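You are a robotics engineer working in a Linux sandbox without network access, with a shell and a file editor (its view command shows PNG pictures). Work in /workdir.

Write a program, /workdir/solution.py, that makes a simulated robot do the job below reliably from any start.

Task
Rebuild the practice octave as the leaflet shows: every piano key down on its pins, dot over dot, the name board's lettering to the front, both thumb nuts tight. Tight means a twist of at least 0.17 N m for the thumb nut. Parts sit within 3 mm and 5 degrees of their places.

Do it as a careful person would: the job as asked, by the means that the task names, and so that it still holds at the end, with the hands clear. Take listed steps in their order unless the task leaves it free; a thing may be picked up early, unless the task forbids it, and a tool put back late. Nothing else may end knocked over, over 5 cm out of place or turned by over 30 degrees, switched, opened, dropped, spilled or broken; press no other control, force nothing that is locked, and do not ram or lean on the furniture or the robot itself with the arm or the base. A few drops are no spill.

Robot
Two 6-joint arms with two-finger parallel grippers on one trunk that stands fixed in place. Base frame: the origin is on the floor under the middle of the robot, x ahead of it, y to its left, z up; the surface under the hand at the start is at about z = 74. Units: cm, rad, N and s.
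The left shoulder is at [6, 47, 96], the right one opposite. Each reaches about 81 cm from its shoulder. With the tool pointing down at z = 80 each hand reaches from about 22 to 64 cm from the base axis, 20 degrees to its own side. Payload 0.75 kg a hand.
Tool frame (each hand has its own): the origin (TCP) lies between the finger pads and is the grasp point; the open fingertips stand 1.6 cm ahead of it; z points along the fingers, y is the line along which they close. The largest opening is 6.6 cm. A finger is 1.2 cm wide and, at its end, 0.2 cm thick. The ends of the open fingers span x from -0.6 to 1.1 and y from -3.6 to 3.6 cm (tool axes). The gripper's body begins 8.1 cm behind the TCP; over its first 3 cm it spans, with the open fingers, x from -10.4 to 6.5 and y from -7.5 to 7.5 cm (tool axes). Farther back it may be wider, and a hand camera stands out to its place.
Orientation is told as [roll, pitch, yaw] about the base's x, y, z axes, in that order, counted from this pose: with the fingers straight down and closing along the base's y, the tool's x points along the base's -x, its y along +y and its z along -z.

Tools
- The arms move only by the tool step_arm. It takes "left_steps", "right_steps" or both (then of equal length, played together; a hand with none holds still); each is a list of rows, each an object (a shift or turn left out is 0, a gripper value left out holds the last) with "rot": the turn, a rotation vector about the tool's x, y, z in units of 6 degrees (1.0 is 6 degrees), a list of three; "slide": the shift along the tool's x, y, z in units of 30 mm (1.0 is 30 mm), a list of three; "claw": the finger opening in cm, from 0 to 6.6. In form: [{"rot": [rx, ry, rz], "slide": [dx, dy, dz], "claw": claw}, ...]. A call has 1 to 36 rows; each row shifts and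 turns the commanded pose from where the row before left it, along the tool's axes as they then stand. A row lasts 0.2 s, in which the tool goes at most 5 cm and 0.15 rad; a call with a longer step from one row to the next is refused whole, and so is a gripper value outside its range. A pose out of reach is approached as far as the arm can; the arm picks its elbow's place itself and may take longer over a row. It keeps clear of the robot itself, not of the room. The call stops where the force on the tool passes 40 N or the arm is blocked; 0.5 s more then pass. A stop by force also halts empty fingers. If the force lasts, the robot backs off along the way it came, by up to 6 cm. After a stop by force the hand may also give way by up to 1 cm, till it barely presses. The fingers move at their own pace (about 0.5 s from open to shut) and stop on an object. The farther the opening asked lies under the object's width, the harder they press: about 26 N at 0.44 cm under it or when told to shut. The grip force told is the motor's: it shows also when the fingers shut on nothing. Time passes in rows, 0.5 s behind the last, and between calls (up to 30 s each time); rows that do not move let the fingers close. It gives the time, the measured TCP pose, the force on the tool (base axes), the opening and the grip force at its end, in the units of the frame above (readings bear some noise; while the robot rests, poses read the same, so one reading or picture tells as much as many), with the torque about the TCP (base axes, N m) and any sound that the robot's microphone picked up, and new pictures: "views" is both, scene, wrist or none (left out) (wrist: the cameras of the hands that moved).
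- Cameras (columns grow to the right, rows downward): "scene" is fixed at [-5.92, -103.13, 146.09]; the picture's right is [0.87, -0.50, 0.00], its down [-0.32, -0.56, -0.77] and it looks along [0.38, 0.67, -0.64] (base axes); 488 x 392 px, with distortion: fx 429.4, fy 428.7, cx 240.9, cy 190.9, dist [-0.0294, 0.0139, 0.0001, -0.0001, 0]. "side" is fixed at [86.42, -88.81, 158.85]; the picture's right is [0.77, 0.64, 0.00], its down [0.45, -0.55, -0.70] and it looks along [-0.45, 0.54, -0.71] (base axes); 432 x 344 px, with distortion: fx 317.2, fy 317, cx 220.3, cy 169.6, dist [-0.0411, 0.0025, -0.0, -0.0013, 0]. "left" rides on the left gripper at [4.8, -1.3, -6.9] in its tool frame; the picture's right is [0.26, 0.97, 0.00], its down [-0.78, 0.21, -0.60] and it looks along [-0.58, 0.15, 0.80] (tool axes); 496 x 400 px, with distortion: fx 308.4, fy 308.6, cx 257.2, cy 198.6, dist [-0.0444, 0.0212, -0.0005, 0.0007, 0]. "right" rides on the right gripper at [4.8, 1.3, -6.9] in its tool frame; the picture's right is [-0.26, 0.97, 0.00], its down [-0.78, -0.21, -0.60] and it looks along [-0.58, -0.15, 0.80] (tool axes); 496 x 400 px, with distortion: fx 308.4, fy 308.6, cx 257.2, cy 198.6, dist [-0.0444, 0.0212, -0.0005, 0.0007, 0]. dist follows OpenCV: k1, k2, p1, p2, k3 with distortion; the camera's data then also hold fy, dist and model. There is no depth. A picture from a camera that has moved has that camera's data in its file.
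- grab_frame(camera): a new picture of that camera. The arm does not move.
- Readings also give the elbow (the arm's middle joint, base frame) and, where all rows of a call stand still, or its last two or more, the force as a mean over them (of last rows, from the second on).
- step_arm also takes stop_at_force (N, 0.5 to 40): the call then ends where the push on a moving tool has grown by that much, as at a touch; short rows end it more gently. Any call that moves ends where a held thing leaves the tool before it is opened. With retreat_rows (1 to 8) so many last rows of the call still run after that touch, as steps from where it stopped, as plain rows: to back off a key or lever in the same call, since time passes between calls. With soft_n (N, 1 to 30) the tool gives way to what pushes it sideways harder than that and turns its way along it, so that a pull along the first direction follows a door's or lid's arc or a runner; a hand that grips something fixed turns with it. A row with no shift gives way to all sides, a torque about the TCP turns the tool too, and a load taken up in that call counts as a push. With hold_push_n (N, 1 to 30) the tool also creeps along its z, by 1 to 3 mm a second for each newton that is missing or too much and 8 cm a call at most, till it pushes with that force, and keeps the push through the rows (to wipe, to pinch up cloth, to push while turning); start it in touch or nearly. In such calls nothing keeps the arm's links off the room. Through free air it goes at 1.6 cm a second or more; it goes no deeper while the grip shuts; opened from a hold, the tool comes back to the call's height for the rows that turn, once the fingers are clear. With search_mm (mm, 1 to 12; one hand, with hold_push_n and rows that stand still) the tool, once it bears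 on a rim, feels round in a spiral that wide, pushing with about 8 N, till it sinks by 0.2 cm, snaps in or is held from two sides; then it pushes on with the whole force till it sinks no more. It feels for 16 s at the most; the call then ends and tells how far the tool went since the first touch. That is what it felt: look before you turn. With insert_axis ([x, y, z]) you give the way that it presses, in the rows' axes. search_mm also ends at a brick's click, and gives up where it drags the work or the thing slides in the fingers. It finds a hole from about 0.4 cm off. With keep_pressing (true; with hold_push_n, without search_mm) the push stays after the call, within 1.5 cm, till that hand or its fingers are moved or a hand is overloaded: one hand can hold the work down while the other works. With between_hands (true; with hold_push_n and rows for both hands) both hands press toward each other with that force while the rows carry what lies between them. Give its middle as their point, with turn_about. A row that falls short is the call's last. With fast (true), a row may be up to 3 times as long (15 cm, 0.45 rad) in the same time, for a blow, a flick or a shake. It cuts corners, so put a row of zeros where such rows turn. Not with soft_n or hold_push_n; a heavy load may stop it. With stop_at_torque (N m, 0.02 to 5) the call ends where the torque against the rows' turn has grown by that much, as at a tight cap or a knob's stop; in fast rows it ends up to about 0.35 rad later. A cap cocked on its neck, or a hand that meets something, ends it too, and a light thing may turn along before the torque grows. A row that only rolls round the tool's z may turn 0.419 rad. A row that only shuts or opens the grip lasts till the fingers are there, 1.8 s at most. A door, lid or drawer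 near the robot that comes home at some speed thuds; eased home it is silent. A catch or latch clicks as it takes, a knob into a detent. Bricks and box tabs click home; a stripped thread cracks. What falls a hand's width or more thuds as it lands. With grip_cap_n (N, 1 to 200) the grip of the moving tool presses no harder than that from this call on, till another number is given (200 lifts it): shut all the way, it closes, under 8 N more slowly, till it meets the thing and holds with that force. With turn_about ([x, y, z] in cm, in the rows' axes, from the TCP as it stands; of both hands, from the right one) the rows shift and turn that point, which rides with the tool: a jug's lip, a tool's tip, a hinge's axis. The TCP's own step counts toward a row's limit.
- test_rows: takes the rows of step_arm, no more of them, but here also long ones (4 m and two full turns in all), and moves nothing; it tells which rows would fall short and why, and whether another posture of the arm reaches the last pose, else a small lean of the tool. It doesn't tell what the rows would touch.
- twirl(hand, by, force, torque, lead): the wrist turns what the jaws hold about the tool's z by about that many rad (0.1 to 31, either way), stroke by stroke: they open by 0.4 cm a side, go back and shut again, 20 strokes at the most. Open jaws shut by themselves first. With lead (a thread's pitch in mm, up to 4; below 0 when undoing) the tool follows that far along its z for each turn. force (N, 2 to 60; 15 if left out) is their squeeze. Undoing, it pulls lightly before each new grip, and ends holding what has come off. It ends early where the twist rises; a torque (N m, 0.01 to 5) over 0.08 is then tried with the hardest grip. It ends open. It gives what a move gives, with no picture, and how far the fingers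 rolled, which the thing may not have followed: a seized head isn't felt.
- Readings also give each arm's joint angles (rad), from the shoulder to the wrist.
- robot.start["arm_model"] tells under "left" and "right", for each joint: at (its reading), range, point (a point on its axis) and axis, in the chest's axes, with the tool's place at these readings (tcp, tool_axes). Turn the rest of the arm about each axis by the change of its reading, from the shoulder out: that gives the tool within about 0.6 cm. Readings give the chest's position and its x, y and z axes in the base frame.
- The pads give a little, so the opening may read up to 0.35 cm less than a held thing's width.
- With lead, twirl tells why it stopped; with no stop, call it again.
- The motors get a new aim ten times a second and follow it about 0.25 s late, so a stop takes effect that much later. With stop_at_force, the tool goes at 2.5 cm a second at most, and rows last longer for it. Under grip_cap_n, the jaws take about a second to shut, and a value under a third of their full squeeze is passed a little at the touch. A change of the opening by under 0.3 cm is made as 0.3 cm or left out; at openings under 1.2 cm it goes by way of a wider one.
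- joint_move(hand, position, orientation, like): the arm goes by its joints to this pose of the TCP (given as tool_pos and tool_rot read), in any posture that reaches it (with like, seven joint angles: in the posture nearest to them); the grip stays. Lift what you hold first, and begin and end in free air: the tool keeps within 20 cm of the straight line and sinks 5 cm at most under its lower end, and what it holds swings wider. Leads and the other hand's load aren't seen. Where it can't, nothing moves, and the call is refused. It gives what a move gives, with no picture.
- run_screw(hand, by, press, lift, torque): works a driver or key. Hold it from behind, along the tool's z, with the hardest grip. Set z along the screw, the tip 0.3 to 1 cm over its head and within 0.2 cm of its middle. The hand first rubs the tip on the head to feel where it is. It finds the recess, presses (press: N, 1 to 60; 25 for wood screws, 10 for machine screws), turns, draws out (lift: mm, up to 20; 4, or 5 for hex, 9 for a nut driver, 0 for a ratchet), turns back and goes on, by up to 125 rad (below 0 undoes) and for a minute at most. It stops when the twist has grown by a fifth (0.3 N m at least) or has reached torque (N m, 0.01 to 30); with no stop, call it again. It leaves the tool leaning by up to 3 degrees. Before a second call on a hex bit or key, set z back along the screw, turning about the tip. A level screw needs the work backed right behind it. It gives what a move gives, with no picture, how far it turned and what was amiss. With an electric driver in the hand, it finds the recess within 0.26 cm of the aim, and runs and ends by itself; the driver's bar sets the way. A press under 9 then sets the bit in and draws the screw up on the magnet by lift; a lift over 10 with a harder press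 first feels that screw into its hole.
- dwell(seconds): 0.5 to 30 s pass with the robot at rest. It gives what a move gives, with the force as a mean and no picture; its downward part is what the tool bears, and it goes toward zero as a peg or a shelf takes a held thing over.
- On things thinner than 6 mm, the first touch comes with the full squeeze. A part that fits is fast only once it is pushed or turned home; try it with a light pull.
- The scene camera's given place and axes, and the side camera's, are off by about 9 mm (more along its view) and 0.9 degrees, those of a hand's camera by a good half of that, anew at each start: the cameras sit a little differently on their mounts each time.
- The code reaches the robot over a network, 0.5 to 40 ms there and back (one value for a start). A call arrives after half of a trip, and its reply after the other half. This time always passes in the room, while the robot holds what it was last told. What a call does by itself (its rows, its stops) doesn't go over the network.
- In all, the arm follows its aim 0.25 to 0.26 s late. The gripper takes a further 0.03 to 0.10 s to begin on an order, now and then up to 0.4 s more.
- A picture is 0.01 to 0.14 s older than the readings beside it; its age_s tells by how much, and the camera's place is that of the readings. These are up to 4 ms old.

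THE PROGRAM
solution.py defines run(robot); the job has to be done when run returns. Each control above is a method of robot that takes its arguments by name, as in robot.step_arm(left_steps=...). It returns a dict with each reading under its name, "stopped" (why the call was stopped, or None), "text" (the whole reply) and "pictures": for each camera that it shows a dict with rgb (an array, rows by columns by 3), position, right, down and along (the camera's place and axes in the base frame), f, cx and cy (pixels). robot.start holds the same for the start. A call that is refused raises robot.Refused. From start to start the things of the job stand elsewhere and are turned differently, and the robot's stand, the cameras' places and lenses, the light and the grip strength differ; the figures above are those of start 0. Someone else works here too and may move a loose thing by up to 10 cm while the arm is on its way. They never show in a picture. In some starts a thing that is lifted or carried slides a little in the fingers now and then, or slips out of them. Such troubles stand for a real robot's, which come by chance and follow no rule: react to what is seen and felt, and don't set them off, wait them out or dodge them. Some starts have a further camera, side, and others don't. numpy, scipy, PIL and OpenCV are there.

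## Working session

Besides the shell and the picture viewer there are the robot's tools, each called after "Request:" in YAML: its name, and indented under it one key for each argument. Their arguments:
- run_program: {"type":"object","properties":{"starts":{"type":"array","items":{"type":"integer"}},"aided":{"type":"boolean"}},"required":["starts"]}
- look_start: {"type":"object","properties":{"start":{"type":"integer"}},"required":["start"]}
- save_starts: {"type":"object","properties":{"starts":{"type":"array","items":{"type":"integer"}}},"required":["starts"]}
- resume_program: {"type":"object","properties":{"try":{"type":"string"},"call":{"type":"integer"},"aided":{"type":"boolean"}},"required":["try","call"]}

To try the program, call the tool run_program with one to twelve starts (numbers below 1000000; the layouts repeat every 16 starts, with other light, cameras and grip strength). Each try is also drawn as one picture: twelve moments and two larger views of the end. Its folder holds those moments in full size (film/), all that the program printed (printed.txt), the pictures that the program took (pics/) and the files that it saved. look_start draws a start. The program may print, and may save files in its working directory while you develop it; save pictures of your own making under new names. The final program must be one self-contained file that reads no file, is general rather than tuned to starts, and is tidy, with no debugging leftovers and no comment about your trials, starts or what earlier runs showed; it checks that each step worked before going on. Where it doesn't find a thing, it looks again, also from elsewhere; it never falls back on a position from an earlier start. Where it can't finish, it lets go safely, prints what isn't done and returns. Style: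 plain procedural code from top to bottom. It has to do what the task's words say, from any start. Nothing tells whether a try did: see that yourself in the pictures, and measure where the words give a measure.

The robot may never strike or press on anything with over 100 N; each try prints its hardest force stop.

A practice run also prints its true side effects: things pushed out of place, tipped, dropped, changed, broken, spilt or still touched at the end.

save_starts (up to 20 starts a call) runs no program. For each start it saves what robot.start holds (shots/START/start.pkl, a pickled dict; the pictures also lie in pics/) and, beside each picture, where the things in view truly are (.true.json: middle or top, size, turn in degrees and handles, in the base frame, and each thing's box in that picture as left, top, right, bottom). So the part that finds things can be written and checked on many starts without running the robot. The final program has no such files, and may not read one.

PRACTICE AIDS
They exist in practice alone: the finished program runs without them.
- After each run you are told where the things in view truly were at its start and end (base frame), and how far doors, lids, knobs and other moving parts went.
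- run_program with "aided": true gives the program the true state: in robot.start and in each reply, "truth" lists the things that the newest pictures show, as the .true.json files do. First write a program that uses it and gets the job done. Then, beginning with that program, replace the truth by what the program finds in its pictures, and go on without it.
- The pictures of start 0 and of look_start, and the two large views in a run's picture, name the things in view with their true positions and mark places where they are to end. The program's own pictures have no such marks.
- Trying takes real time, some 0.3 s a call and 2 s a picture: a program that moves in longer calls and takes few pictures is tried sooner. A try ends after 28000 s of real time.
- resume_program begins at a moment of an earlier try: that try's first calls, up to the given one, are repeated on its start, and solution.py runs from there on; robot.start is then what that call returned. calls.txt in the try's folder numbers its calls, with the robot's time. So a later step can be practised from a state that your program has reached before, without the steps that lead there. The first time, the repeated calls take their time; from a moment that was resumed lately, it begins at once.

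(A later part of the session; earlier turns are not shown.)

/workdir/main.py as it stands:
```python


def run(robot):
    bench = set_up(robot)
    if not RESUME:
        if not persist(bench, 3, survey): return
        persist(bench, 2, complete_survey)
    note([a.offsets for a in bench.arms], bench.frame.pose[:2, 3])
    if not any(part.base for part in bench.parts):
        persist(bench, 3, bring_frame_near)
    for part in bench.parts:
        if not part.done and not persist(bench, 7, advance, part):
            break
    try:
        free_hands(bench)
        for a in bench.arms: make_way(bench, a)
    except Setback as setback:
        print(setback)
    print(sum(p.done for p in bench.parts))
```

```bash
cd /workdir; ls; wc -l src/*.py main.py; cat build.sh
```

```text
__pycache__
build.sh
bundle.py
calls.py
chk.py
dev.py
ed.py
ex_cal.py
ex_lib.py
ex_nut.py
fit_finger.py
fit_frame.py
fit_frame2.py
fit_frame3.py
fit_kin.py
fit_kin2.py
fit_parts.py
fit_parts2.py
fit_sag.py
fit_sag2.py
fit_sag3.py
fit_sag4.py
fit_sag5.py
fit_sag6.py
lg.py
lk.py
main.py
main_name.py
mk.sh
mock.py
models_dev.py
nt.sh
ortho.py
pics
rec.py
runs
shim.py
shots
show.py
solution.py
src
st.py
start0
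sysid.py
sysid2.py
t_col.py
t_col2.py
t_dbg.py
t_ff.py
t_find.py
t_fric.py
t_letter.py
t_loc.py
t_mount.py
t_nut.py
t_parts.py
t_plan.py
t_search.py
t_view.py
t_z.py
t_zoom.py
tmp
tp.sh
tr.py
   130 src/a_geo.py
    19 src/b_fing.py
   169 src/b_parts.py
   146 src/c_vis.py
   191 src/d_arm.py
   139 src/e_fit.py
   137 src/f_find.py
   276 src/g_survey.py
   180 src/h_room.py
   162 src/i_start.py
   353 src/j_hold.py
   290 src/k_fit.py
    19 main.py
  2211 total
#!/bin/bash
# build.sh [main file] [resume state]: dev build with logging shim
cd /workdir; (cat src/*.py $1; echo "RESUME = '${2:+/workdir/$2}'"; cat shim.py) > solution.py; python -m py_compile solution.py
```

```bash
cd /workdir; cat src/a_geo.py src/b_fing.py src/b_parts.py
```

```text
import functools
import itertools

import cv2
import numpy as np
from scipy.spatial import ConvexHull
from scipy.spatial.transform import Rotation


class Record:
    def __init__(self, **fields):
        self.__dict__.update(fields)


class Setback(Exception):
    """A step did not work out."""


# ---------------------------------------------------------------- poses (4 x 4, cm)

X, Y, Z = np.eye(3)
DOWN = np.diag([-1.0, 1.0, -1.0])


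def turn(vector):
    return cv2.Rodrigues(np.array(vector, float))[0]


def turn_vector(matrix):
    return Rotation.from_matrix(matrix).as_rotvec()


def pose(position=(0, 0, 0), matrix=np.eye(3)):
    result = np.eye(4)
    result[:3, :3], result[:3, 3] = matrix, position
    return result


def inverse(a):
    return pose(-a[:3, :3].T @ a[:3, 3], a[:3, :3].T)


def apply(a, points):
    return np.asarray(points) @ a[:3, :3].T + a[:3, 3]


def twist(six):
    return pose(six[:3], turn(six[3:]))


def flat_pose(x, y, z, yaw):
    return pose((x, y, z), turn(Z * yaw))


def yaw_of(a):
    return np.arctan2(a[1, 0], a[0, 0])


def untwist(a):
    return np.r_[a[:3, 3], turn_vector(a[:3, :3])]


def shifted(a, shift):
    return a + pose(shift) - np.eye(4)


def gap(a, b):
    """Shift and turn from pose a to pose b, in the axes that both are given in."""
    return np.r_[b[:3, 3] - a[:3, 3], turn_vector(b[:3, :3] @ a[:3, :3].T)]


def nudged(a, six):
    return pose(a[:3, 3] + six[:3], turn(six[3:]) @ a[:3, :3])


def norm(vector):
    return float(np.linalg.norm(vector))


# ---------------------------------------------------------------- shapes made of convex solids

PAINTS = {  # of faces that look up
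    "table": (86, 118, 95), "board": (182, 170, 113), "wood": (195, 198, 135), "white": (220, 263, 245),
    "black": (62, 70, 65), "mahogany": (101, 80, 67), "felt": (74, 107, 83), "steel": (195, 185, 135),
    "brass": (143, 136, 74), "hole": (62, 60, 42), "finger": (58, 62, 60), "shelf": (72, 82, 82),
    "red": (202, 88, 79), "orange": (222, 159, 79), "yellow": (221, 252, 88), "green": (80, 179, 93),
    "teal": (72, 190, 187), "blue": (74, 121, 224), "purple": (121, 91, 181), "pink": (222, 175, 210),
}
PAINT = {name: number for number, name in enumerate(PAINTS)}
LOG_PAINTS = np.log(np.array(list(PAINTS.values())) + 15.0)


def solid(points, paint, traced=True):
    """A convex solid; only the edges of traced solids are sought in pictures."""
    return Record(points=np.array(points, float), paint=PAINT[paint], traced=traced)


def box(xs, ys, zs, paint, traced=True):
    return solid(list(itertools.product(xs, ys, zs)), paint, traced)


def rod(x, y, radius, zs, paint, sides=12, traced=True):
    angles = (np.arange(sides) + 0.5) * 2 * np.pi / sides
    radius = radius * (1 + 3.3 / sides ** 2)
    return solid([(x + radius * np.cos(a), y + radius * np.sin(a), z) for z in zs for a in angles], paint, traced)


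def padded(rows, length):
    return rows[np.minimum(np.arange(length), len(rows) - 1)]


def shape(solids):
    """Packs solids into arrays of corners, face planes and edges."""
    all_planes, edges, faces = [], [], []
    for number, item in enumerate(solids):
        planes = ConvexHull(item.points).equations
        planes = planes[np.unique(planes.round(4) + 0.0, axis=0, return_index=True)[1]]
        on_face = np.abs(item.points @ planes[:, :3].T + planes[:, 3]) < 1e-4
        all_planes.append(padded(planes, 18))
        for i, j in itertools.combinations(range(len(planes)), 2) if item.traced else ():
            shared = np.flatnonzero(on_face[:, i] & on_face[:, j])
            if len(shared) == 2:
                edges.append((number, *shared))
                faces.append((planes[i], planes[j]))
    corners = np.array([padded(item.points, 32) for item in solids])
    edges, faces = np.array(edges, int).reshape(-1, 3), np.array(faces).reshape(-1, 2, 4)
    return Record(corners=corners, planes=np.array(all_planes), paint=np.array([item.paint for item in solids]),
                  edges=edges, ends=corners[edges[:, :1], edges[:, 1:]], faces=faces,
                  sharp=(faces[:, 0, :3] * faces[:, 1, :3]).sum(1) < 0.68,
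                  low=corners.min((0, 1)), high=corners.max((0, 1)))


def finger_solids(opening, margin=0.0):
    """The two tapered fingers in the tool's frame, grown by a margin."""
    solids = []
    for side in (1, -1):
        tip = itertools.product((-0.204 - margin, 0.803 + margin), (-0.006 - margin, 0.162 + margin), (1.627 + margin,))
        root = itertools.product((-2.452 - margin, 2.027 + margin), (0.622 - margin, 2.949 + margin), (-4.6,))
        solids.append(solid([(x, side * (opening / 2 + y), z) for x, y, z in (*tip, *root)], "finger"))
    return solids


@functools.lru_cache
def finger_mask(opening):
    """What the fingers and their rounded roots hide from the hand's camera."""
    profile = ((2.1, -4.3), (2.9, -4.7), (3.25, -5.4), (3.1, -6.4), (-2.6, -4.3), (-3.2, -6.4))
    roots = [solid([(x, side * (opening / 2 + y), z) for x, z in profile for y in (0.55, 3.1)], "finger")
             for side in (1, -1)]
    return shape(finger_solids(opening, 0.05) + roots)


# ---------------------------------------------------------------- the octave: x to the back, y to the left, z up

TABLE = 74.0
SHELF, SHELF_UNDERSIDE, SHELF_EDGE = 83.3, 77.3, 18.3
SHADE = 0.13  # the lowest edge of a thing is lost in its own shadow
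BOARD = 1.7
KEY_BED = BOARD + 1.15
BALANCE_X = 15.2
WHITE_KEYS = {"red": 0.49, "orange": 0.0, "yellow": -0.49, "green": 0.49, "teal": 0.165, "blue": -0.165,
              "purple": -0.49, "pink": 0.0}  # dot colour: how far the tail lies off the head's middle
WHITE_YS = (3.5 - np.arange(8)) * 2.35
BLACK_YS = (7.285, 4.465, 0.335, -2.35, -5.037)
SIDE_Y = 10.74
STUD_X, STUD_FOOT, STUD_TOP = 21.0, BOARD + 3.9, BOARD + 6.03


def frame_solids():
    solids = [box((-1.37, 26.5), (-11.89, 11.89), (SHADE, BOARD), "board"),
              box((14.75, 15.65), (-9.33, 9.33), (BOARD, KEY_BED), "board"),
              box((23.25, 25.55), (-9.42, 9.42), (BOARD, BOARD + 1.03), "board"),
              box((23.27, 25.53), (-9.4, 9.4), (BOARD + 1.03, BOARD + 1.05), "felt")]
    for (colour, tail), y in zip(WHITE_KEYS.items(), WHITE_YS):
        solids.append(rod(1.0, y, 0.8, (BOARD - 0.02, BOARD + 0.005), colour, 16))
    fronts = [(3.0, y, 0.7, y + tail) for tail, y in zip(WHITE_KEYS.values(), WHITE_YS)]
    for x, y, felt, tail_y in fronts + [(6.8, y, 0.6, y) for y in BLACK_YS]:
        solids += [rod(x, y, felt, (BOARD, BOARD + 0.08), "felt", 16),
                   rod(x, y, 0.17, (BOARD + 0.08, BOARD + 1.45), "steel"),
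                   rod(BALANCE_X, tail_y, 0.177, (KEY_BED, BOARD + 3.75), "steel")]
    for side in (1, -1):
        post = (side * 9.57, side * 11.91)
        solids += [rod(x, side * SIDE_Y, 0.3, (BOARD, BOARD + 0.91), "board") for x in (2.8, 9.8)]
        solids += [rod(-0.8, side * 8.0, 0.2, (BOARD, BOARD + 0.65), "steel"),
                   box((12.13, 14.27), post, (BOARD, BOARD + 3.2), "mahogany"),
                   box((12.13, 12.61), post, (BOARD + 3.2, BOARD + 5.78), "mahogany"),
                   box((13.79, 14.27), post, (BOARD + 3.2, BOARD + 5.78), "mahogany"),
                   box((12.61, 13.79), (side * 11.22, post[1]), (BOARD + 3.2, BOARD + 5.78), "mahogany"),
                   box((19.82, 22.17), post, (BOARD, STUD_FOOT), "mahogany"),
                   rod(STUD_X, side * SIDE_Y, 0.27, (STUD_FOOT, STUD_TOP), "brass")]
    return solids


def mark(x, y, radius, z, paint):
    return rod(x, y, radius, (z - 0.02, z + 0.005), paint, 16 if radius > 0.5 else 12)


def white_key_solids(colour):
    y = WHITE_KEYS[colour]
    head = (-1.12, 1.12)
    tail = head if colour == "pink" else (y - 0.635, y + 0.635)
    return [box((-13, -8.48), head, (SHADE, 1.79), "wood"), box((-8.48, 13), tail, (SHADE, 1.79), "wood"),
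            box((-13, -8.48), head, (1.79, 1.8), "white"), box((-8.48, -0.21), tail, (1.79, 1.8), "white"),
            mark(-11.17, 0, 0.79, 1.8, colour), mark(BALANCE_X - 13, y, 0.23, 1.79, "hole")]


def black_key_solids():
    sides = (-0.62, 0.62)
    cap = [(x, y, 1.8) for x in (-10.63, -2.85) for y in (-0.58, 0.58)]
    cap += [(x, y, 2.95) for x in (-10.09, -2.86) for y in (-0.505, 0.505)]
    return [box((-10.65, -2.85), sides, (SHADE, 0.83), "wood"), box((-2.85, 10.62), sides, (SHADE, 1.79), "wood"),
            box((-10.65, -2.85), sides, (0.83, 1.8), "black"), solid(cap, "black"), mark(-0.15, 0, 0.23, 1.79, "hole")]


def cheek_solids():
    profile = ((-5.95, SHADE), (5.95, SHADE), (5.95, 4.4), (-2.97, 4.4), (-5.95, 2.98))
    return [solid([(x, y, z) for x, z in profile for y in (-1.185, 1.185)], "mahogany")]


def bar_solids(length, width, height, paint):
    return [box((-length / 2, length / 2), (-width / 2, width / 2), (SHADE, height), paint)]


def rail_solids():
    return bar_solids(23.8, 1.75, 1.2, "board") + [mark(x, 0, 0.34, 1.2, "hole") for x in (SIDE_Y, -SIDE_Y)]


def nut_solids():
    return [rod(0, 0, 1.235, (SHADE, 1.45), "brass", 16), mark(0, 0, 0.32, 1.45, "hole")]


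def handling(width, depth, grips, spare_grips, heights):
    """How a kind of part is handled.

    It is held so deep, for its fitting at one of the grips along it. Over its place it clears the frame at the
    first height, clears its pins at the second and is let go at the third, or higher by no more than the fourth.
    """
    return dict(zip(("clear", "entry", "drop", "leeway"), heights), width=width, depth=depth, grips=grips, spare_grips=spare_grips)


KEYS, BARS = ("white", "wide", "black"), ("strip", "name", "rail")
KINDS = {
    "white": handling(1.27, 1.05, (4.5,), (2.5, 0.5, 6.5, -2.0, -5.0, 9.0, -10.0), (5.2, 3.3, 1.25, 0.45)),
    "wide": handling(2.22, 1.05, (4.5,), (2.5, 0.5, 6.5, -2.0, -5.0, 9.0, -10.0), (5.2, 3.3, 1.25, 0.45)),
    "black": handling(1.24, 1.05, (2.1,), (0.5, 4.0, -4.5, 7.0, -7.5), (4.2, 3.3, 1.25, 0.45)),
    "cheek": handling(2.37, 1.05, (0.0, 2.0), (-1.5, 3.5, 4.8), (6.3, 1.5, 0.1, 0.45)),
    "strip": handling(1.1, 0.75, (0.0,), (-4.0, 4.0, -7.0, 7.0), (3.8, 1.9, 0.35, 0.6)),
    "name": handling(1.0, 1.4, (0.0,), (-4.0, 4.0, -6.0, 6.0), (3.6, 2.95, 0.2, 0.45)),
    "rail": handling(1.75, 0.85, (0.0,), (-4.0, 4.0), (3.4, 2.6, 0.15, 0.45)),
    "nut": handling(2.47, 1.05, (0.0,), (), (2.2, 1.4, 0.55, 0.2)),
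    "handle": handling(0.9, 0.8, (0.0,), (-2.5, 2.5, -5.0, 5.0), (0, 0, 0, 0)),
}


def make_part(name, kind, solids, place=None, tail=0.0):
    """A part has its origin in the middle of its underside; place is where it belongs on the frame, its base once fitted."""
    return Record(name=name, kind=kind, solids=solids, form=shape(solids), place=place, tail=tail, swing=0.0, pose=None,
                  last_seen=None, holder=None, base=None, done=False, **KINDS.get(kind, {}))


def lose(part):
    part.pose, part.last_seen, part.base, part.done = None, part.pose, None, False


@functools.lru_cache(4000)
def section(part, along):
    """The middle, the width and the height of a part at a place along it."""
    corners = part.form.corners
    corners = corners[(corners[..., 0].min(1) < along) & (corners[..., 0].max(1) > along)]
    low, high = corners.min((0, 1)), corners.max((0, 1))
    return (along, (low[1] + high[1]) / 2, high[2] / 2), high[1] - low[1], high[2]


@functools.lru_cache
def part_points(part):
    """Points along the edges of a part."""
    sections = [section(part, along) for along in np.linspace(-0.99, 0.99, int(2 * part.form.high[0]) + 1) * part.form.high[0]]
    return np.array([np.add(middle, (0, y * width, z * height)) for middle, width, height in sections
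                     for y in (-0.5, 0.5) for z in (-0.5, 0.5)])


def turned_over(part, vector):
    """A turn about the part's middle."""
    middle = pose((0, part.tail, section(part, 0.0)[2] / 2))
    return middle @ pose(matrix=turn(vector)) @ inverse(middle)


def resting(part, side, pitch=0.0, height=0.0):
    """The pose of a part that lies over the origin, turned about its length by so many quarters, so high above the table."""
    a = pose(matrix=turn(Y * pitch)) @ turned_over(part, -X * side * np.pi / 2)
    return shifted(a, Z * (TABLE + height - apply(a, part_points(part))[:, 2].min()))


def sides_up(part):
    """The sides from which a hand can come at the part as it lies."""
    return [side for side in range(4) if part.pose[2, :3] @ turn(X * side * np.pi / 2) @ Z > 0.45]


def make_platform():
    """The top of the robot's own stand, which serves as a shelf between the hands."""
    platform = make_part("platform", "fixed", [box((-20, SHELF_EDGE), (-59, 59), (SHELF_UNDERSIDE, SHELF), "shelf", False)])
    platform.pose = np.eye(4)
    return platform


def make_parts():
    """The parts in the leaflet's order."""
    across = np.pi / 2
    parts = [make_part(colour + " key", "wide" if colour == "pink" else "white", white_key_solids(colour),
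                       flat_pose(13.0, y, KEY_BED, 0), WHITE_KEYS[colour]) for colour, y in zip(WHITE_KEYS, WHITE_YS)]
    for left, key in zip(parts, parts[1:]):
        key.swing = 0.01 * (left.tail - key.tail > -0.3)
    parts += [make_part("black key", "black", black_key_solids(), flat_pose(15.35, y, KEY_BED, 0)) for y in BLACK_YS]
    parts += [make_part("cheek block", "cheek", cheek_solids(), flat_pose(6.0, y, BOARD, 0)) for y in (SIDE_Y, -SIDE_Y)]
    parts += [make_part("front strip", "strip", bar_solids(23.85, 1.1, 2.2, "mahogany"), flat_pose(-0.8, 0, BOARD, across)),
              make_part("name board", "name", bar_solids(22.25, 1.0, 3.4, "black"), flat_pose(13.2, 0, BOARD + 3.2, across)),
              make_part("rail", "rail", rail_solids(), flat_pose(STUD_X, 0, STUD_FOOT, across))]
    parts += [make_part("thumb nut", "nut", nut_solids(), flat_pose(STUD_X, y, STUD_FOOT + 1.2, 0)) for y in (SIDE_Y, -SIDE_Y)]
    return parts
```

```bash
cd /workdir; cat src/c_vis.py src/d_arm.py
```

```text
# ---------------------------------------------------------------- matching shapes to pictures

GLEAM = np.array([0.6, 0.6, 0.45])  # how much brighter or darker polished brass may look


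def to_pixels(picture, flat):
    """Pixels of points on the camera's plane z = 1."""
    x, y = flat[..., 0], flat[..., 1]
    k1, k2, p1, p2, k3 = picture.get("dist", np.zeros(5))
    r = np.minimum(x * x + y * y, 2.5)
    scale = 1 + r * (k1 + r * (k2 + r * k3))
    column = picture["f"] * (x * scale + 2 * p1 * x * y + p2 * (r + 2 * x * x)) + picture["cx"]
    row = picture.get("fy", picture["f"]) * (y * scale + p1 * (r + 2 * y * y) + 2 * p2 * x * y) + picture["cy"]
    return column.astype(np.float32), row.astype(np.float32)


def colours_at(picture, flat):
    """Colours at a two-dimensional array of such points, and which of them lie in the picture."""
    column, row = to_pixels(picture, flat)
    height, width = picture["rgb"].shape[:2]
    inside = (column > 2) & (column < width - 3) & (row > 2) & (row < height - 3)
    return cv2.remap(picture["rgb"].astype(np.float32), column, row, cv2.INTER_LINEAR), inside


def cast(bodies, flat):
    """Depth, paint, face normal and body of what each ray meets first; bodies are (shape, pose in camera)."""
    corners = np.concatenate([apply(a, form.corners) for form, a in bodies])
    planes = np.concatenate([form.planes @ inverse(a) for form, a in bodies])
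    paints = np.concatenate([form.paint for form, a in bodies])
    owners = np.concatenate([np.full(len(form.paint), n) for n, (form, a) in enumerate(bodies)])
    outline = corners[..., :2] / np.maximum(corners[..., 2:], 1e-3)
    crosses = (corners[..., 2].min(1) < 1e-3)[:, None]
    low, high = np.where(crosses, -9, outline.min(1)), np.where(crosses, 9, outline.max(1))
    near = ((flat[:, :1] > low[:, 0]) & (flat[:, :1] < high[:, 0])
            & (flat[:, 1:] > low[:, 1]) & (flat[:, 1:] < high[:, 1]))
    ray, item = np.nonzero(near)
    tested = planes[item]
    slope = tested[..., 0] * flat[ray, :1] + tested[..., 1] * flat[ray, 1:] + tested[..., 2]
    depth = -tested[..., 3] / np.where(np.abs(slope) < 1e-9, 1e-9, slope)
    entries = np.where(slope < 0, depth, -np.inf)
    entry, face = entries.max(1), entries.argmax(1)
    hits = np.flatnonzero((entry > 0) & (entry < np.where(slope >= 0, depth, np.inf).min(1)))
    hits = hits[np.argsort(entry[hits])]
    hits = hits[np.unique(ray[hits], return_index=True)[1]]
    met = Record(depth=np.full(len(flat), 999.0), paint=np.full(len(flat), PAINT["table"]),
                 normal=np.zeros((len(flat), 3)), body=np.full(len(flat), -1))
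    met.depth[ray[hits]], met.paint[ray[hits]] = entry[hits], paints[item[hits]]
    met.normal[ray[hits]], met.body[ray[hits]] = tested[hits, face[hits], :3], owners[item[hits]]
    return met


def shaded(met, up):
    """The logarithms of the colours that the rays meet; steep faces are darker."""
    paints, aslant = LOG_PAINTS[met.paint], np.where(met.body < 0, 0, 1 - np.clip(met.normal @ up, 0, 1))
    return paints - (0.29 * aslant * (paints.mean(1) - 3.3))[:, None]


def edge_points(form, a, spacing):
    """Points in the camera's frame along those edges of a shape that face it, evenly spaced in the picture."""
    facing = form.faces @ inverse(a)[:, 3] > 0
    chosen = np.flatnonzero(np.where(form.sharp, facing.any(1), facing[:, 0] != facing[:, 1]))
    ends = apply(a, form.ends[chosen])
    walls = np.array([[1, 0, 0.9], [-1, 0, 0.9], [0, 1, 0.72], [0, -1, 0.72], [0, 0, 1]])
    first, last = ends[:, 0] @ walls.T - 0.2, ends[:, 1] @ walls.T - 0.2
    crossing = first / np.where(np.abs(first - last) < 1e-9, 1e-9, first - last)
    begin = np.where(first < 0, np.where(last < 0, 2, crossing), 0).max(1)
    end = np.where(last < 0, crossing, 1).min(1)
    kept = begin < end
    chosen, ends, begin, end = chosen[kept], ends[kept], begin[kept], end[kept]
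    along = ends[:, 1] - ends[:, 0]
    p, q = ends[:, 0] + begin[:, None] * along, ends[:, 0] + end[:, None] * along
    span = q[:, :2] / q[:, 2:] - p[:, :2] / p[:, 2:]
    length = np.linalg.norm(span, axis=1)
    counts = (np.minimum(2 * length / spacing, length / spacing + 1.5) + (chosen * 0.618) % 1).astype(int)
    edge = np.repeat(np.arange(len(counts)), counts)
    share = (np.arange(len(edge)) - np.repeat(np.cumsum(counts) - counts, counts) + 0.5) / counts[edge]
    share = share * p[edge, 2] / (share * p[edge, 2] + (1 - share) * q[edge, 2])
    across = np.c_[-span[edge, 1], span[edge, 0]] / length[edge, None]
    return p[edge] + share[:, None] * (q - p)[edge], across, chosen[edge]


def find_edges(picture, bodies, sought, reach, up, spacing=6.0, masks=()):
    """For points on the visible edges of the sought bodies: the likeliest edges in the picture across them."""
    pixel = 1 / picture["f"]
    found = [edge_points(*bodies[n], spacing * pixel) for n in sought]
    points, across, edge = (np.concatenate(column) for column in zip(*found))
    body = np.concatenate([np.full(len(item[0]), n) for n, item in zip(sought, found)])
    flat, count = points[:, :2] / points[:, 2:], len(points)
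    met = cast(bodies, np.concatenate([flat - 1.6 * pixel * across, flat + 1.6 * pixel * across, flat]))
    one, two = slice(0, count), slice(count, 2 * count)
    paints = shaded(met, up)
    change = paints[two] - paints[one]
    shines = (met.paint[one] == PAINT["brass"]) != (met.paint[two] == PAINT["brass"])
    differs = (np.abs(change).max(1) > 0.2) | shines
    bends = (met.normal[one] * met.normal[two]).sum(1) < 0.75
    steps = np.abs(met.depth[one] - met.depth[two]) > 0.04 * points[:, 2]
    keep = (met.depth[2 * count:] > points[:, 2] - 0.08) & (differs | bends | steps)
    keep &= (met.body[one] == body) | (met.body[two] == body)
    if len(masks):
        keep &= cast(masks, flat).depth > points[:, 2]
    change = change[keep]
    seen = Record(points=points[keep], across=across[keep], flat=flat[keep], body=body[keep], edge=edge[keep],
                  clear=differs[keep], outline=(met.body[one] != met.body[two])[keep], inside=np.zeros(keep.sum(), bool),
                  offsets=np.zeros((keep.sum(), 4)), odds=np.zeros((keep.sum(), 4)))
    if not keep.any():
        return seen

    stations = np.arange(-reach - 3, reach + 4)
    line = seen.flat[:, None] + stations[:, None] * pixel * seen.across[:, None]
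    sideways = (seen.across[:, ::-1] * [pixel, -pixel])[:, None]
    profile, inside = colours_at(picture, line)
    for side in (-1.3, 1.3):
        profile += colours_at(picture, line + side * sideways)[0]
    profile /= 3
    slope = np.linalg.norm(profile[:, 4:-2] - profile[:, 2:-4], axis=2)
    logs = np.log(profile + 15)
    step = (logs[:, 5:-1] + logs[:, 6:] - logs[:, 1:-5] - logs[:, :-6]) / 2
    miss = step - change[:, None]
    spread = (0.22 ** 2 * np.ones((3, 3)) + 0.06 ** 2 * np.eye(3) + 0.35 ** 2 * change[:, :, None] * change[:, None, :]
              + shines[keep, None, None] * (np.outer(GLEAM, GLEAM) + 0.1 ** 2 * np.eye(3)))
    likeness = np.exp(-0.4 * np.einsum("nsi,nij,nsj->ns", miss, np.linalg.inv(spread), miss, optimize=True))
    contrast = (slope / (profile[:, 3:-3].mean(2) + 25)) ** 2
    odds = (likeness + 0.01) * contrast / (contrast + 0.2 ** 2) * (inside[:, :-6] & inside[:, 6:])
    odds[:, 1:-1] *= (slope[:, 1:-1] >= slope[:, :-2]) & (slope[:, 1:-1] > slope[:, 2:])
    best = 1 + np.argsort(-odds[:, 1:-1], axis=1)[:, :4]
    before, peak, after = (np.take_along_axis(slope, best + k, 1) for k in (-1, 0, 1))
    seen.offsets = best - reach + np.clip(0.5 * (after - before) / (np.abs(2 * peak - before - after) + 1e-6), -1, 1)
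    seen.odds = np.take_along_axis(odds, best, 1) * np.where(seen.clear, 1.0, 0.35)[:, None]
    seen.inside = inside[:, reach] & inside[:, reach + 6]
    return seen


def assign(seen, moved, blur):
    """Residuals and weights of edge points that have moved so many pixels, for a given uncertainty."""
    miss = seen.offsets - moved[:, None]
    odds = seen.odds * np.exp(-0.5 * (miss / blur) ** 2)
    total = odds.sum(1) + 1e-9
    return (odds * miss).sum(1) / total, total / (total + 0.08)


def edge_jacobian(points, across, focal, a):
    """Pixels across the edges per unit of a twist in the frame a (a pose in the camera's frame)."""
    slope = focal * np.c_[across, -(across * points[:, :2]).sum(1) / points[:, 2]] / points[:, 2:]
    return np.c_[slope @ a[:3, :3], np.cross(points - a[:3, 3], slope) @ a[:3, :3]]


# ---------------------------------------------------------------- the arms

UPPER_ARM, FOREARM, HAND, ELBOW_LEAN = 30.594, 30.0, 20.0, 0.1974
REACH = UPPER_ARM + FOREARM - 0.15
JOINT_LOW = np.array([-2.0, -1.2, 0.0, -2.2, 0.25, -3.0])
JOINT_HIGH = np.array([2.0, 1.21, 2.9, 2.2, 2.15, 3.0])
FRICTION = np.array([0.0026, 0.005, 0.0068, 0.0018, 0.0026, 0.0024])
TOUCH = 4.0  # N; friction alone shows less than this upward


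def tool_poses(arm, q):
    """Tool poses for rows of six joint angles."""
    upper, fore = q[:, 1] + ELBOW_LEAN, q[:, 1] + q[:, 2]
    out = UPPER_ARM * np.sin(upper) + FOREARM * np.sin(fore)
    wrist = np.c_[out * np.cos(q[:, 0]), out * np.sin(q[:, 0]), UPPER_ARM * np.cos(upper) + FOREARM * np.cos(fore)]
    poses = np.tile(np.eye(4), (len(q), 1, 1))
    poses[:, :3, :3] = (Rotation.from_euler("ZY", np.c_[q[:, 0], fore]) * Rotation.from_euler("ZYZ", q[:, 3:])).as_matrix()
    poses[:, :3, 3] = arm.shoulder + wrist + HAND * poses[:, :3, 2]
    return poses


def wrists(arm, poses):
    return poses[:, :3, 3] - HAND * poses[:, :3, 2] - arm.shoulder


def joints_for(arm, poses):
    """Joint angles for these tool poses; a wrist that is too far out is drawn in."""
    poses = np.reshape(poses, (-1, 4, 4))
    wrist = wrists(arm, poses)
    span = np.clip(np.linalg.norm(wrist, axis=1), 1.0, UPPER_ARM + FOREARM - 0.01)
    line = np.arctan2(np.hypot(wrist[:, 0], wrist[:, 1]), wrist[:, 2])
    upper = line - np.arccos((span ** 2 + UPPER_ARM ** 2 - FOREARM ** 2) / (2 * span * UPPER_ARM))
    fore = line + np.arccos((span ** 2 + FOREARM ** 2 - UPPER_ARM ** 2) / (2 * span * FOREARM))
    heading = np.arctan2(wrist[:, 1], wrist[:, 0])
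    rest = Rotation.from_euler("ZY", np.c_[heading, fore]).inv().as_matrix() @ poses[:, :3, :3]
    return np.c_[heading, upper - ELBOW_LEAN, fore - upper + ELBOW_LEAN, np.arctan2(rest[:, 1, 2], rest[:, 0, 2]),
                 np.arccos(np.clip(rest[:, 2, 2], -1, 1)), np.arctan2(rest[:, 2, 1], -rest[:, 2, 0])]


def spare_reach(arm, poses):
    """How many cm each pose lies inside the arm's reach; below zero where a joint cannot take it."""
    poses = np.reshape(poses, (-1, 4, 4))
    q = joints_for(arm, poses) - arm.offsets
    room = np.minimum(q - JOINT_LOW, JOINT_HIGH - q).min(1)
    return np.minimum(REACH - np.linalg.norm(wrists(arm, poses), axis=1), 40 * room)


def hand_pose(position, yaw=0.0, pitch=0.0, roll=0.0):
    return pose(position, Rotation.from_euler("xyz", [roll, pitch, yaw]).as_matrix() @ DOWN)


def lean_and_yaw(arm, a):
    """A tool pose as a lean from straight down and a yaw, the latter counted as the wrist is wound."""
    axis = np.cross(-Z, a[:3, 2])
    lean = axis / max(norm(axis), 1e-9) * np.arctan2(norm(axis), -a[2, 2])
    upright = turn(-lean) @ a[:3, :3] @ DOWN
    q = joints_for(arm, a)[0]
    wound = q[0] - q[5] - q[3] * np.cos(q[4])
    return lean, wound + (np.arctan2(upright[1, 0], upright[0, 0]) - wound + np.pi) % (2 * np.pi) - np.pi


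def route(arm, stations, pace=1.0):
    """Poses, one a row, on straight lines through the stations."""
    poses = []
    for a, b in zip(stations, stations[1:]):
        (lean, yaw), (next_lean, next_yaw) = lean_and_yaw(arm, a), lean_and_yaw(arm, b)
        angle = np.hypot(norm(next_lean - lean), next_yaw - yaw)
        count = int(max(norm(b[:3, 3] - a[:3, 3]) / 3.6, angle / 0.115) / pace) + 1
        for share in np.arange(1, count + 1) / count:
            matrix = turn(lean + share * (next_lean - lean)) @ turn(Z * (yaw + share * (next_yaw - yaw))) @ DOWN
            poses.append(pose(a[:3, 3] + share * (b[:3, 3] - a[:3, 3]), matrix))
    return np.array(poses)


def sag(q):
    """How far the arm's own weight draws each joint past its aim."""
    fore = q[:, 1] + q[:, 2]
    hand = np.sin(fore) * np.cos(q[:, 4]) + np.cos(fore) * np.sin(q[:, 4]) * np.cos(q[:, 3])
    levers = np.c_[np.sin(q[:, 1] + ELBOW_LEAN), np.sin(fore), hand]
    return levers @ np.array([[0, 0.0163, 0, 0, 0, 0], [0, 0.0149, 0.0063, 0, 0, 0], [0, 0.0044, 0.0065, 0, 0, 0]])


def make_arm(reply, side):
    """offsets are the errors of the joints' readings; trim is what the last picture added to them."""
    shoulder = np.add(reply["chest position"], reply["arm_model"][side]["point"][1])
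    return Record(side=side, sign=1 if side == "left" else -1, shoulder=shoulder, offsets=np.zeros(6), trim=np.eye(4),
                  aim=None, mount=None, held=None, hold=None, sweeps=0)


def other_arm(bench, arm):
    return bench.arms[bench.arms[0] is arm]


def read_arms(bench, reply):
    """Takes in the readings of a reply; arm.pose is where the tool truly is, as far as is known."""
    bench.reply = reply
    for arm in bench.arms:
        roll, pitch, yaw = reply[arm.side + "_tool_rot"]
        arm.read = hand_pose(reply[arm.side + "_tool_pos"], yaw, pitch, roll)
        arm.joints = joints_for(arm, arm.read)[0]
        arm.pose = arm.trim @ tool_poses(arm, arm.joints[None] + arm.offsets)[0]
        arm.opening = max(reply[arm.side + "_grip_width"], 0.0)
        if arm.aim is None:
            arm.aim = tool_poses(arm, arm.joints - sag(arm.joints[None]))[0]
        if arm.held:
            arm.held.pose = arm.pose @ arm.held.grip


def rows_to(arm, aims):
    """Rows that take the commanded pose through the aims."""
    rows = []
    for aim in aims:
        whole = untwist(inverse(arm.aim) @ aim)
        for left in range(int(max(norm(whole[:3]) / 4.9, norm(whole[3:]) / 0.147)) + 1, 0, -1):
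            step = untwist(inverse(arm.aim) @ aim) / left
            rows.append({"slide": (step[:3] / 3).tolist(), "rot": (step[3:] / np.radians(6)).tolist()})
            arm.aim = arm.aim @ twist(step)
    return rows


def play(bench, arm, rows, **options):
    """Plays rows; tells whether they ran to their end."""
    for first in range(0, len(rows), 36):
        try:
            read_arms(bench, bench.robot.step_arm(**{arm.side + "_steps": rows[first:first + 36]}, **options))
        except bench.robot.Refused as refusal:
            arm.aim = arm.read
            raise Setback(f"the robot refused a move: {refusal}")
        if bench.reply["stopped"]:
            arm.aim = arm.read
        check_grips(bench)
        if bench.reply["stopped"]:
            return False
    return True


def check_grips(bench):
    for arm in bench.arms:
        part = arm.held
        if part and arm.opening < 0.45 * part.width:
            arm.held = part.holder = None
            lose(part)
            raise Setback(f"the {part.name} slipped out of the hand")


def bearing(bench, arm):
    """How hard the hand bears down on something."""
    return bench.reply[arm.side + "_contact_force"][2]


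def move(bench, arm, *stations, claw=None, pace=1.0, free=True, **options):
    """Moves through true tool poses and tells whether nothing stopped it.

    Each joint is led by its sag and its friction, and the latter is taken back at the end. After a move
    through free air, what is left of the error corrects the idea of where the commanded pose lies.
    """
    path = inverse(arm.trim) @ np.array([arm.pose, *route(arm, [arm.pose, *stations], pace)])
    q = joints_for(arm, path) - arm.offsets
    droop = sag(q[1:])
    friction = FRICTION + 0.63 * np.abs(droop) * (np.arange(6) == 1)
    led = q[1:] - droop + friction * np.clip(np.diff(q, axis=0) / 0.001, -1, 1)
    rows = rows_to(arm, tool_poses(arm, np.vstack([led, led[-1], led[-1], q[-1] - droop[-1]])))
    if claw is not None:
        rows[0]["claw"] = claw
    ended = play(bench, arm, rows, **options)
    if ended and free and bearing(bench, arm) < TOUCH:
        error = gap(tool_poses(arm, q[-1:])[0], arm.read)
        size = np.abs(error / np.repeat([0.2, 0.006], 3)).max()
        arm.aim = nudged(arm.aim, error * (1 - 0.7 / max(size, 1)))
    return ended


def arrive(bench, arm, target, within=0.08, **options):
    """Moves to a pose in free air, and again till it is met; tells how far off it stays."""
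    touches = 0
    for _ in range(4):
        ended = move(bench, arm, target, **options)
        touches += max(bearing(bench, arm) // TOUCH, 0)
        if not ended or touches > 1:
            raise Setback("the hand met something")
        error = gap(target, arm.pose)
        miss = max(norm(error[:2]), abs(error[2]) / 2.2, 12 * norm(error[3:]))
        if miss < within:
            break
    return miss


def set_fingers(bench, arm, opening):
    play(bench, arm, [{"claw": float(np.clip(opening, 0, 6.6))}])
```

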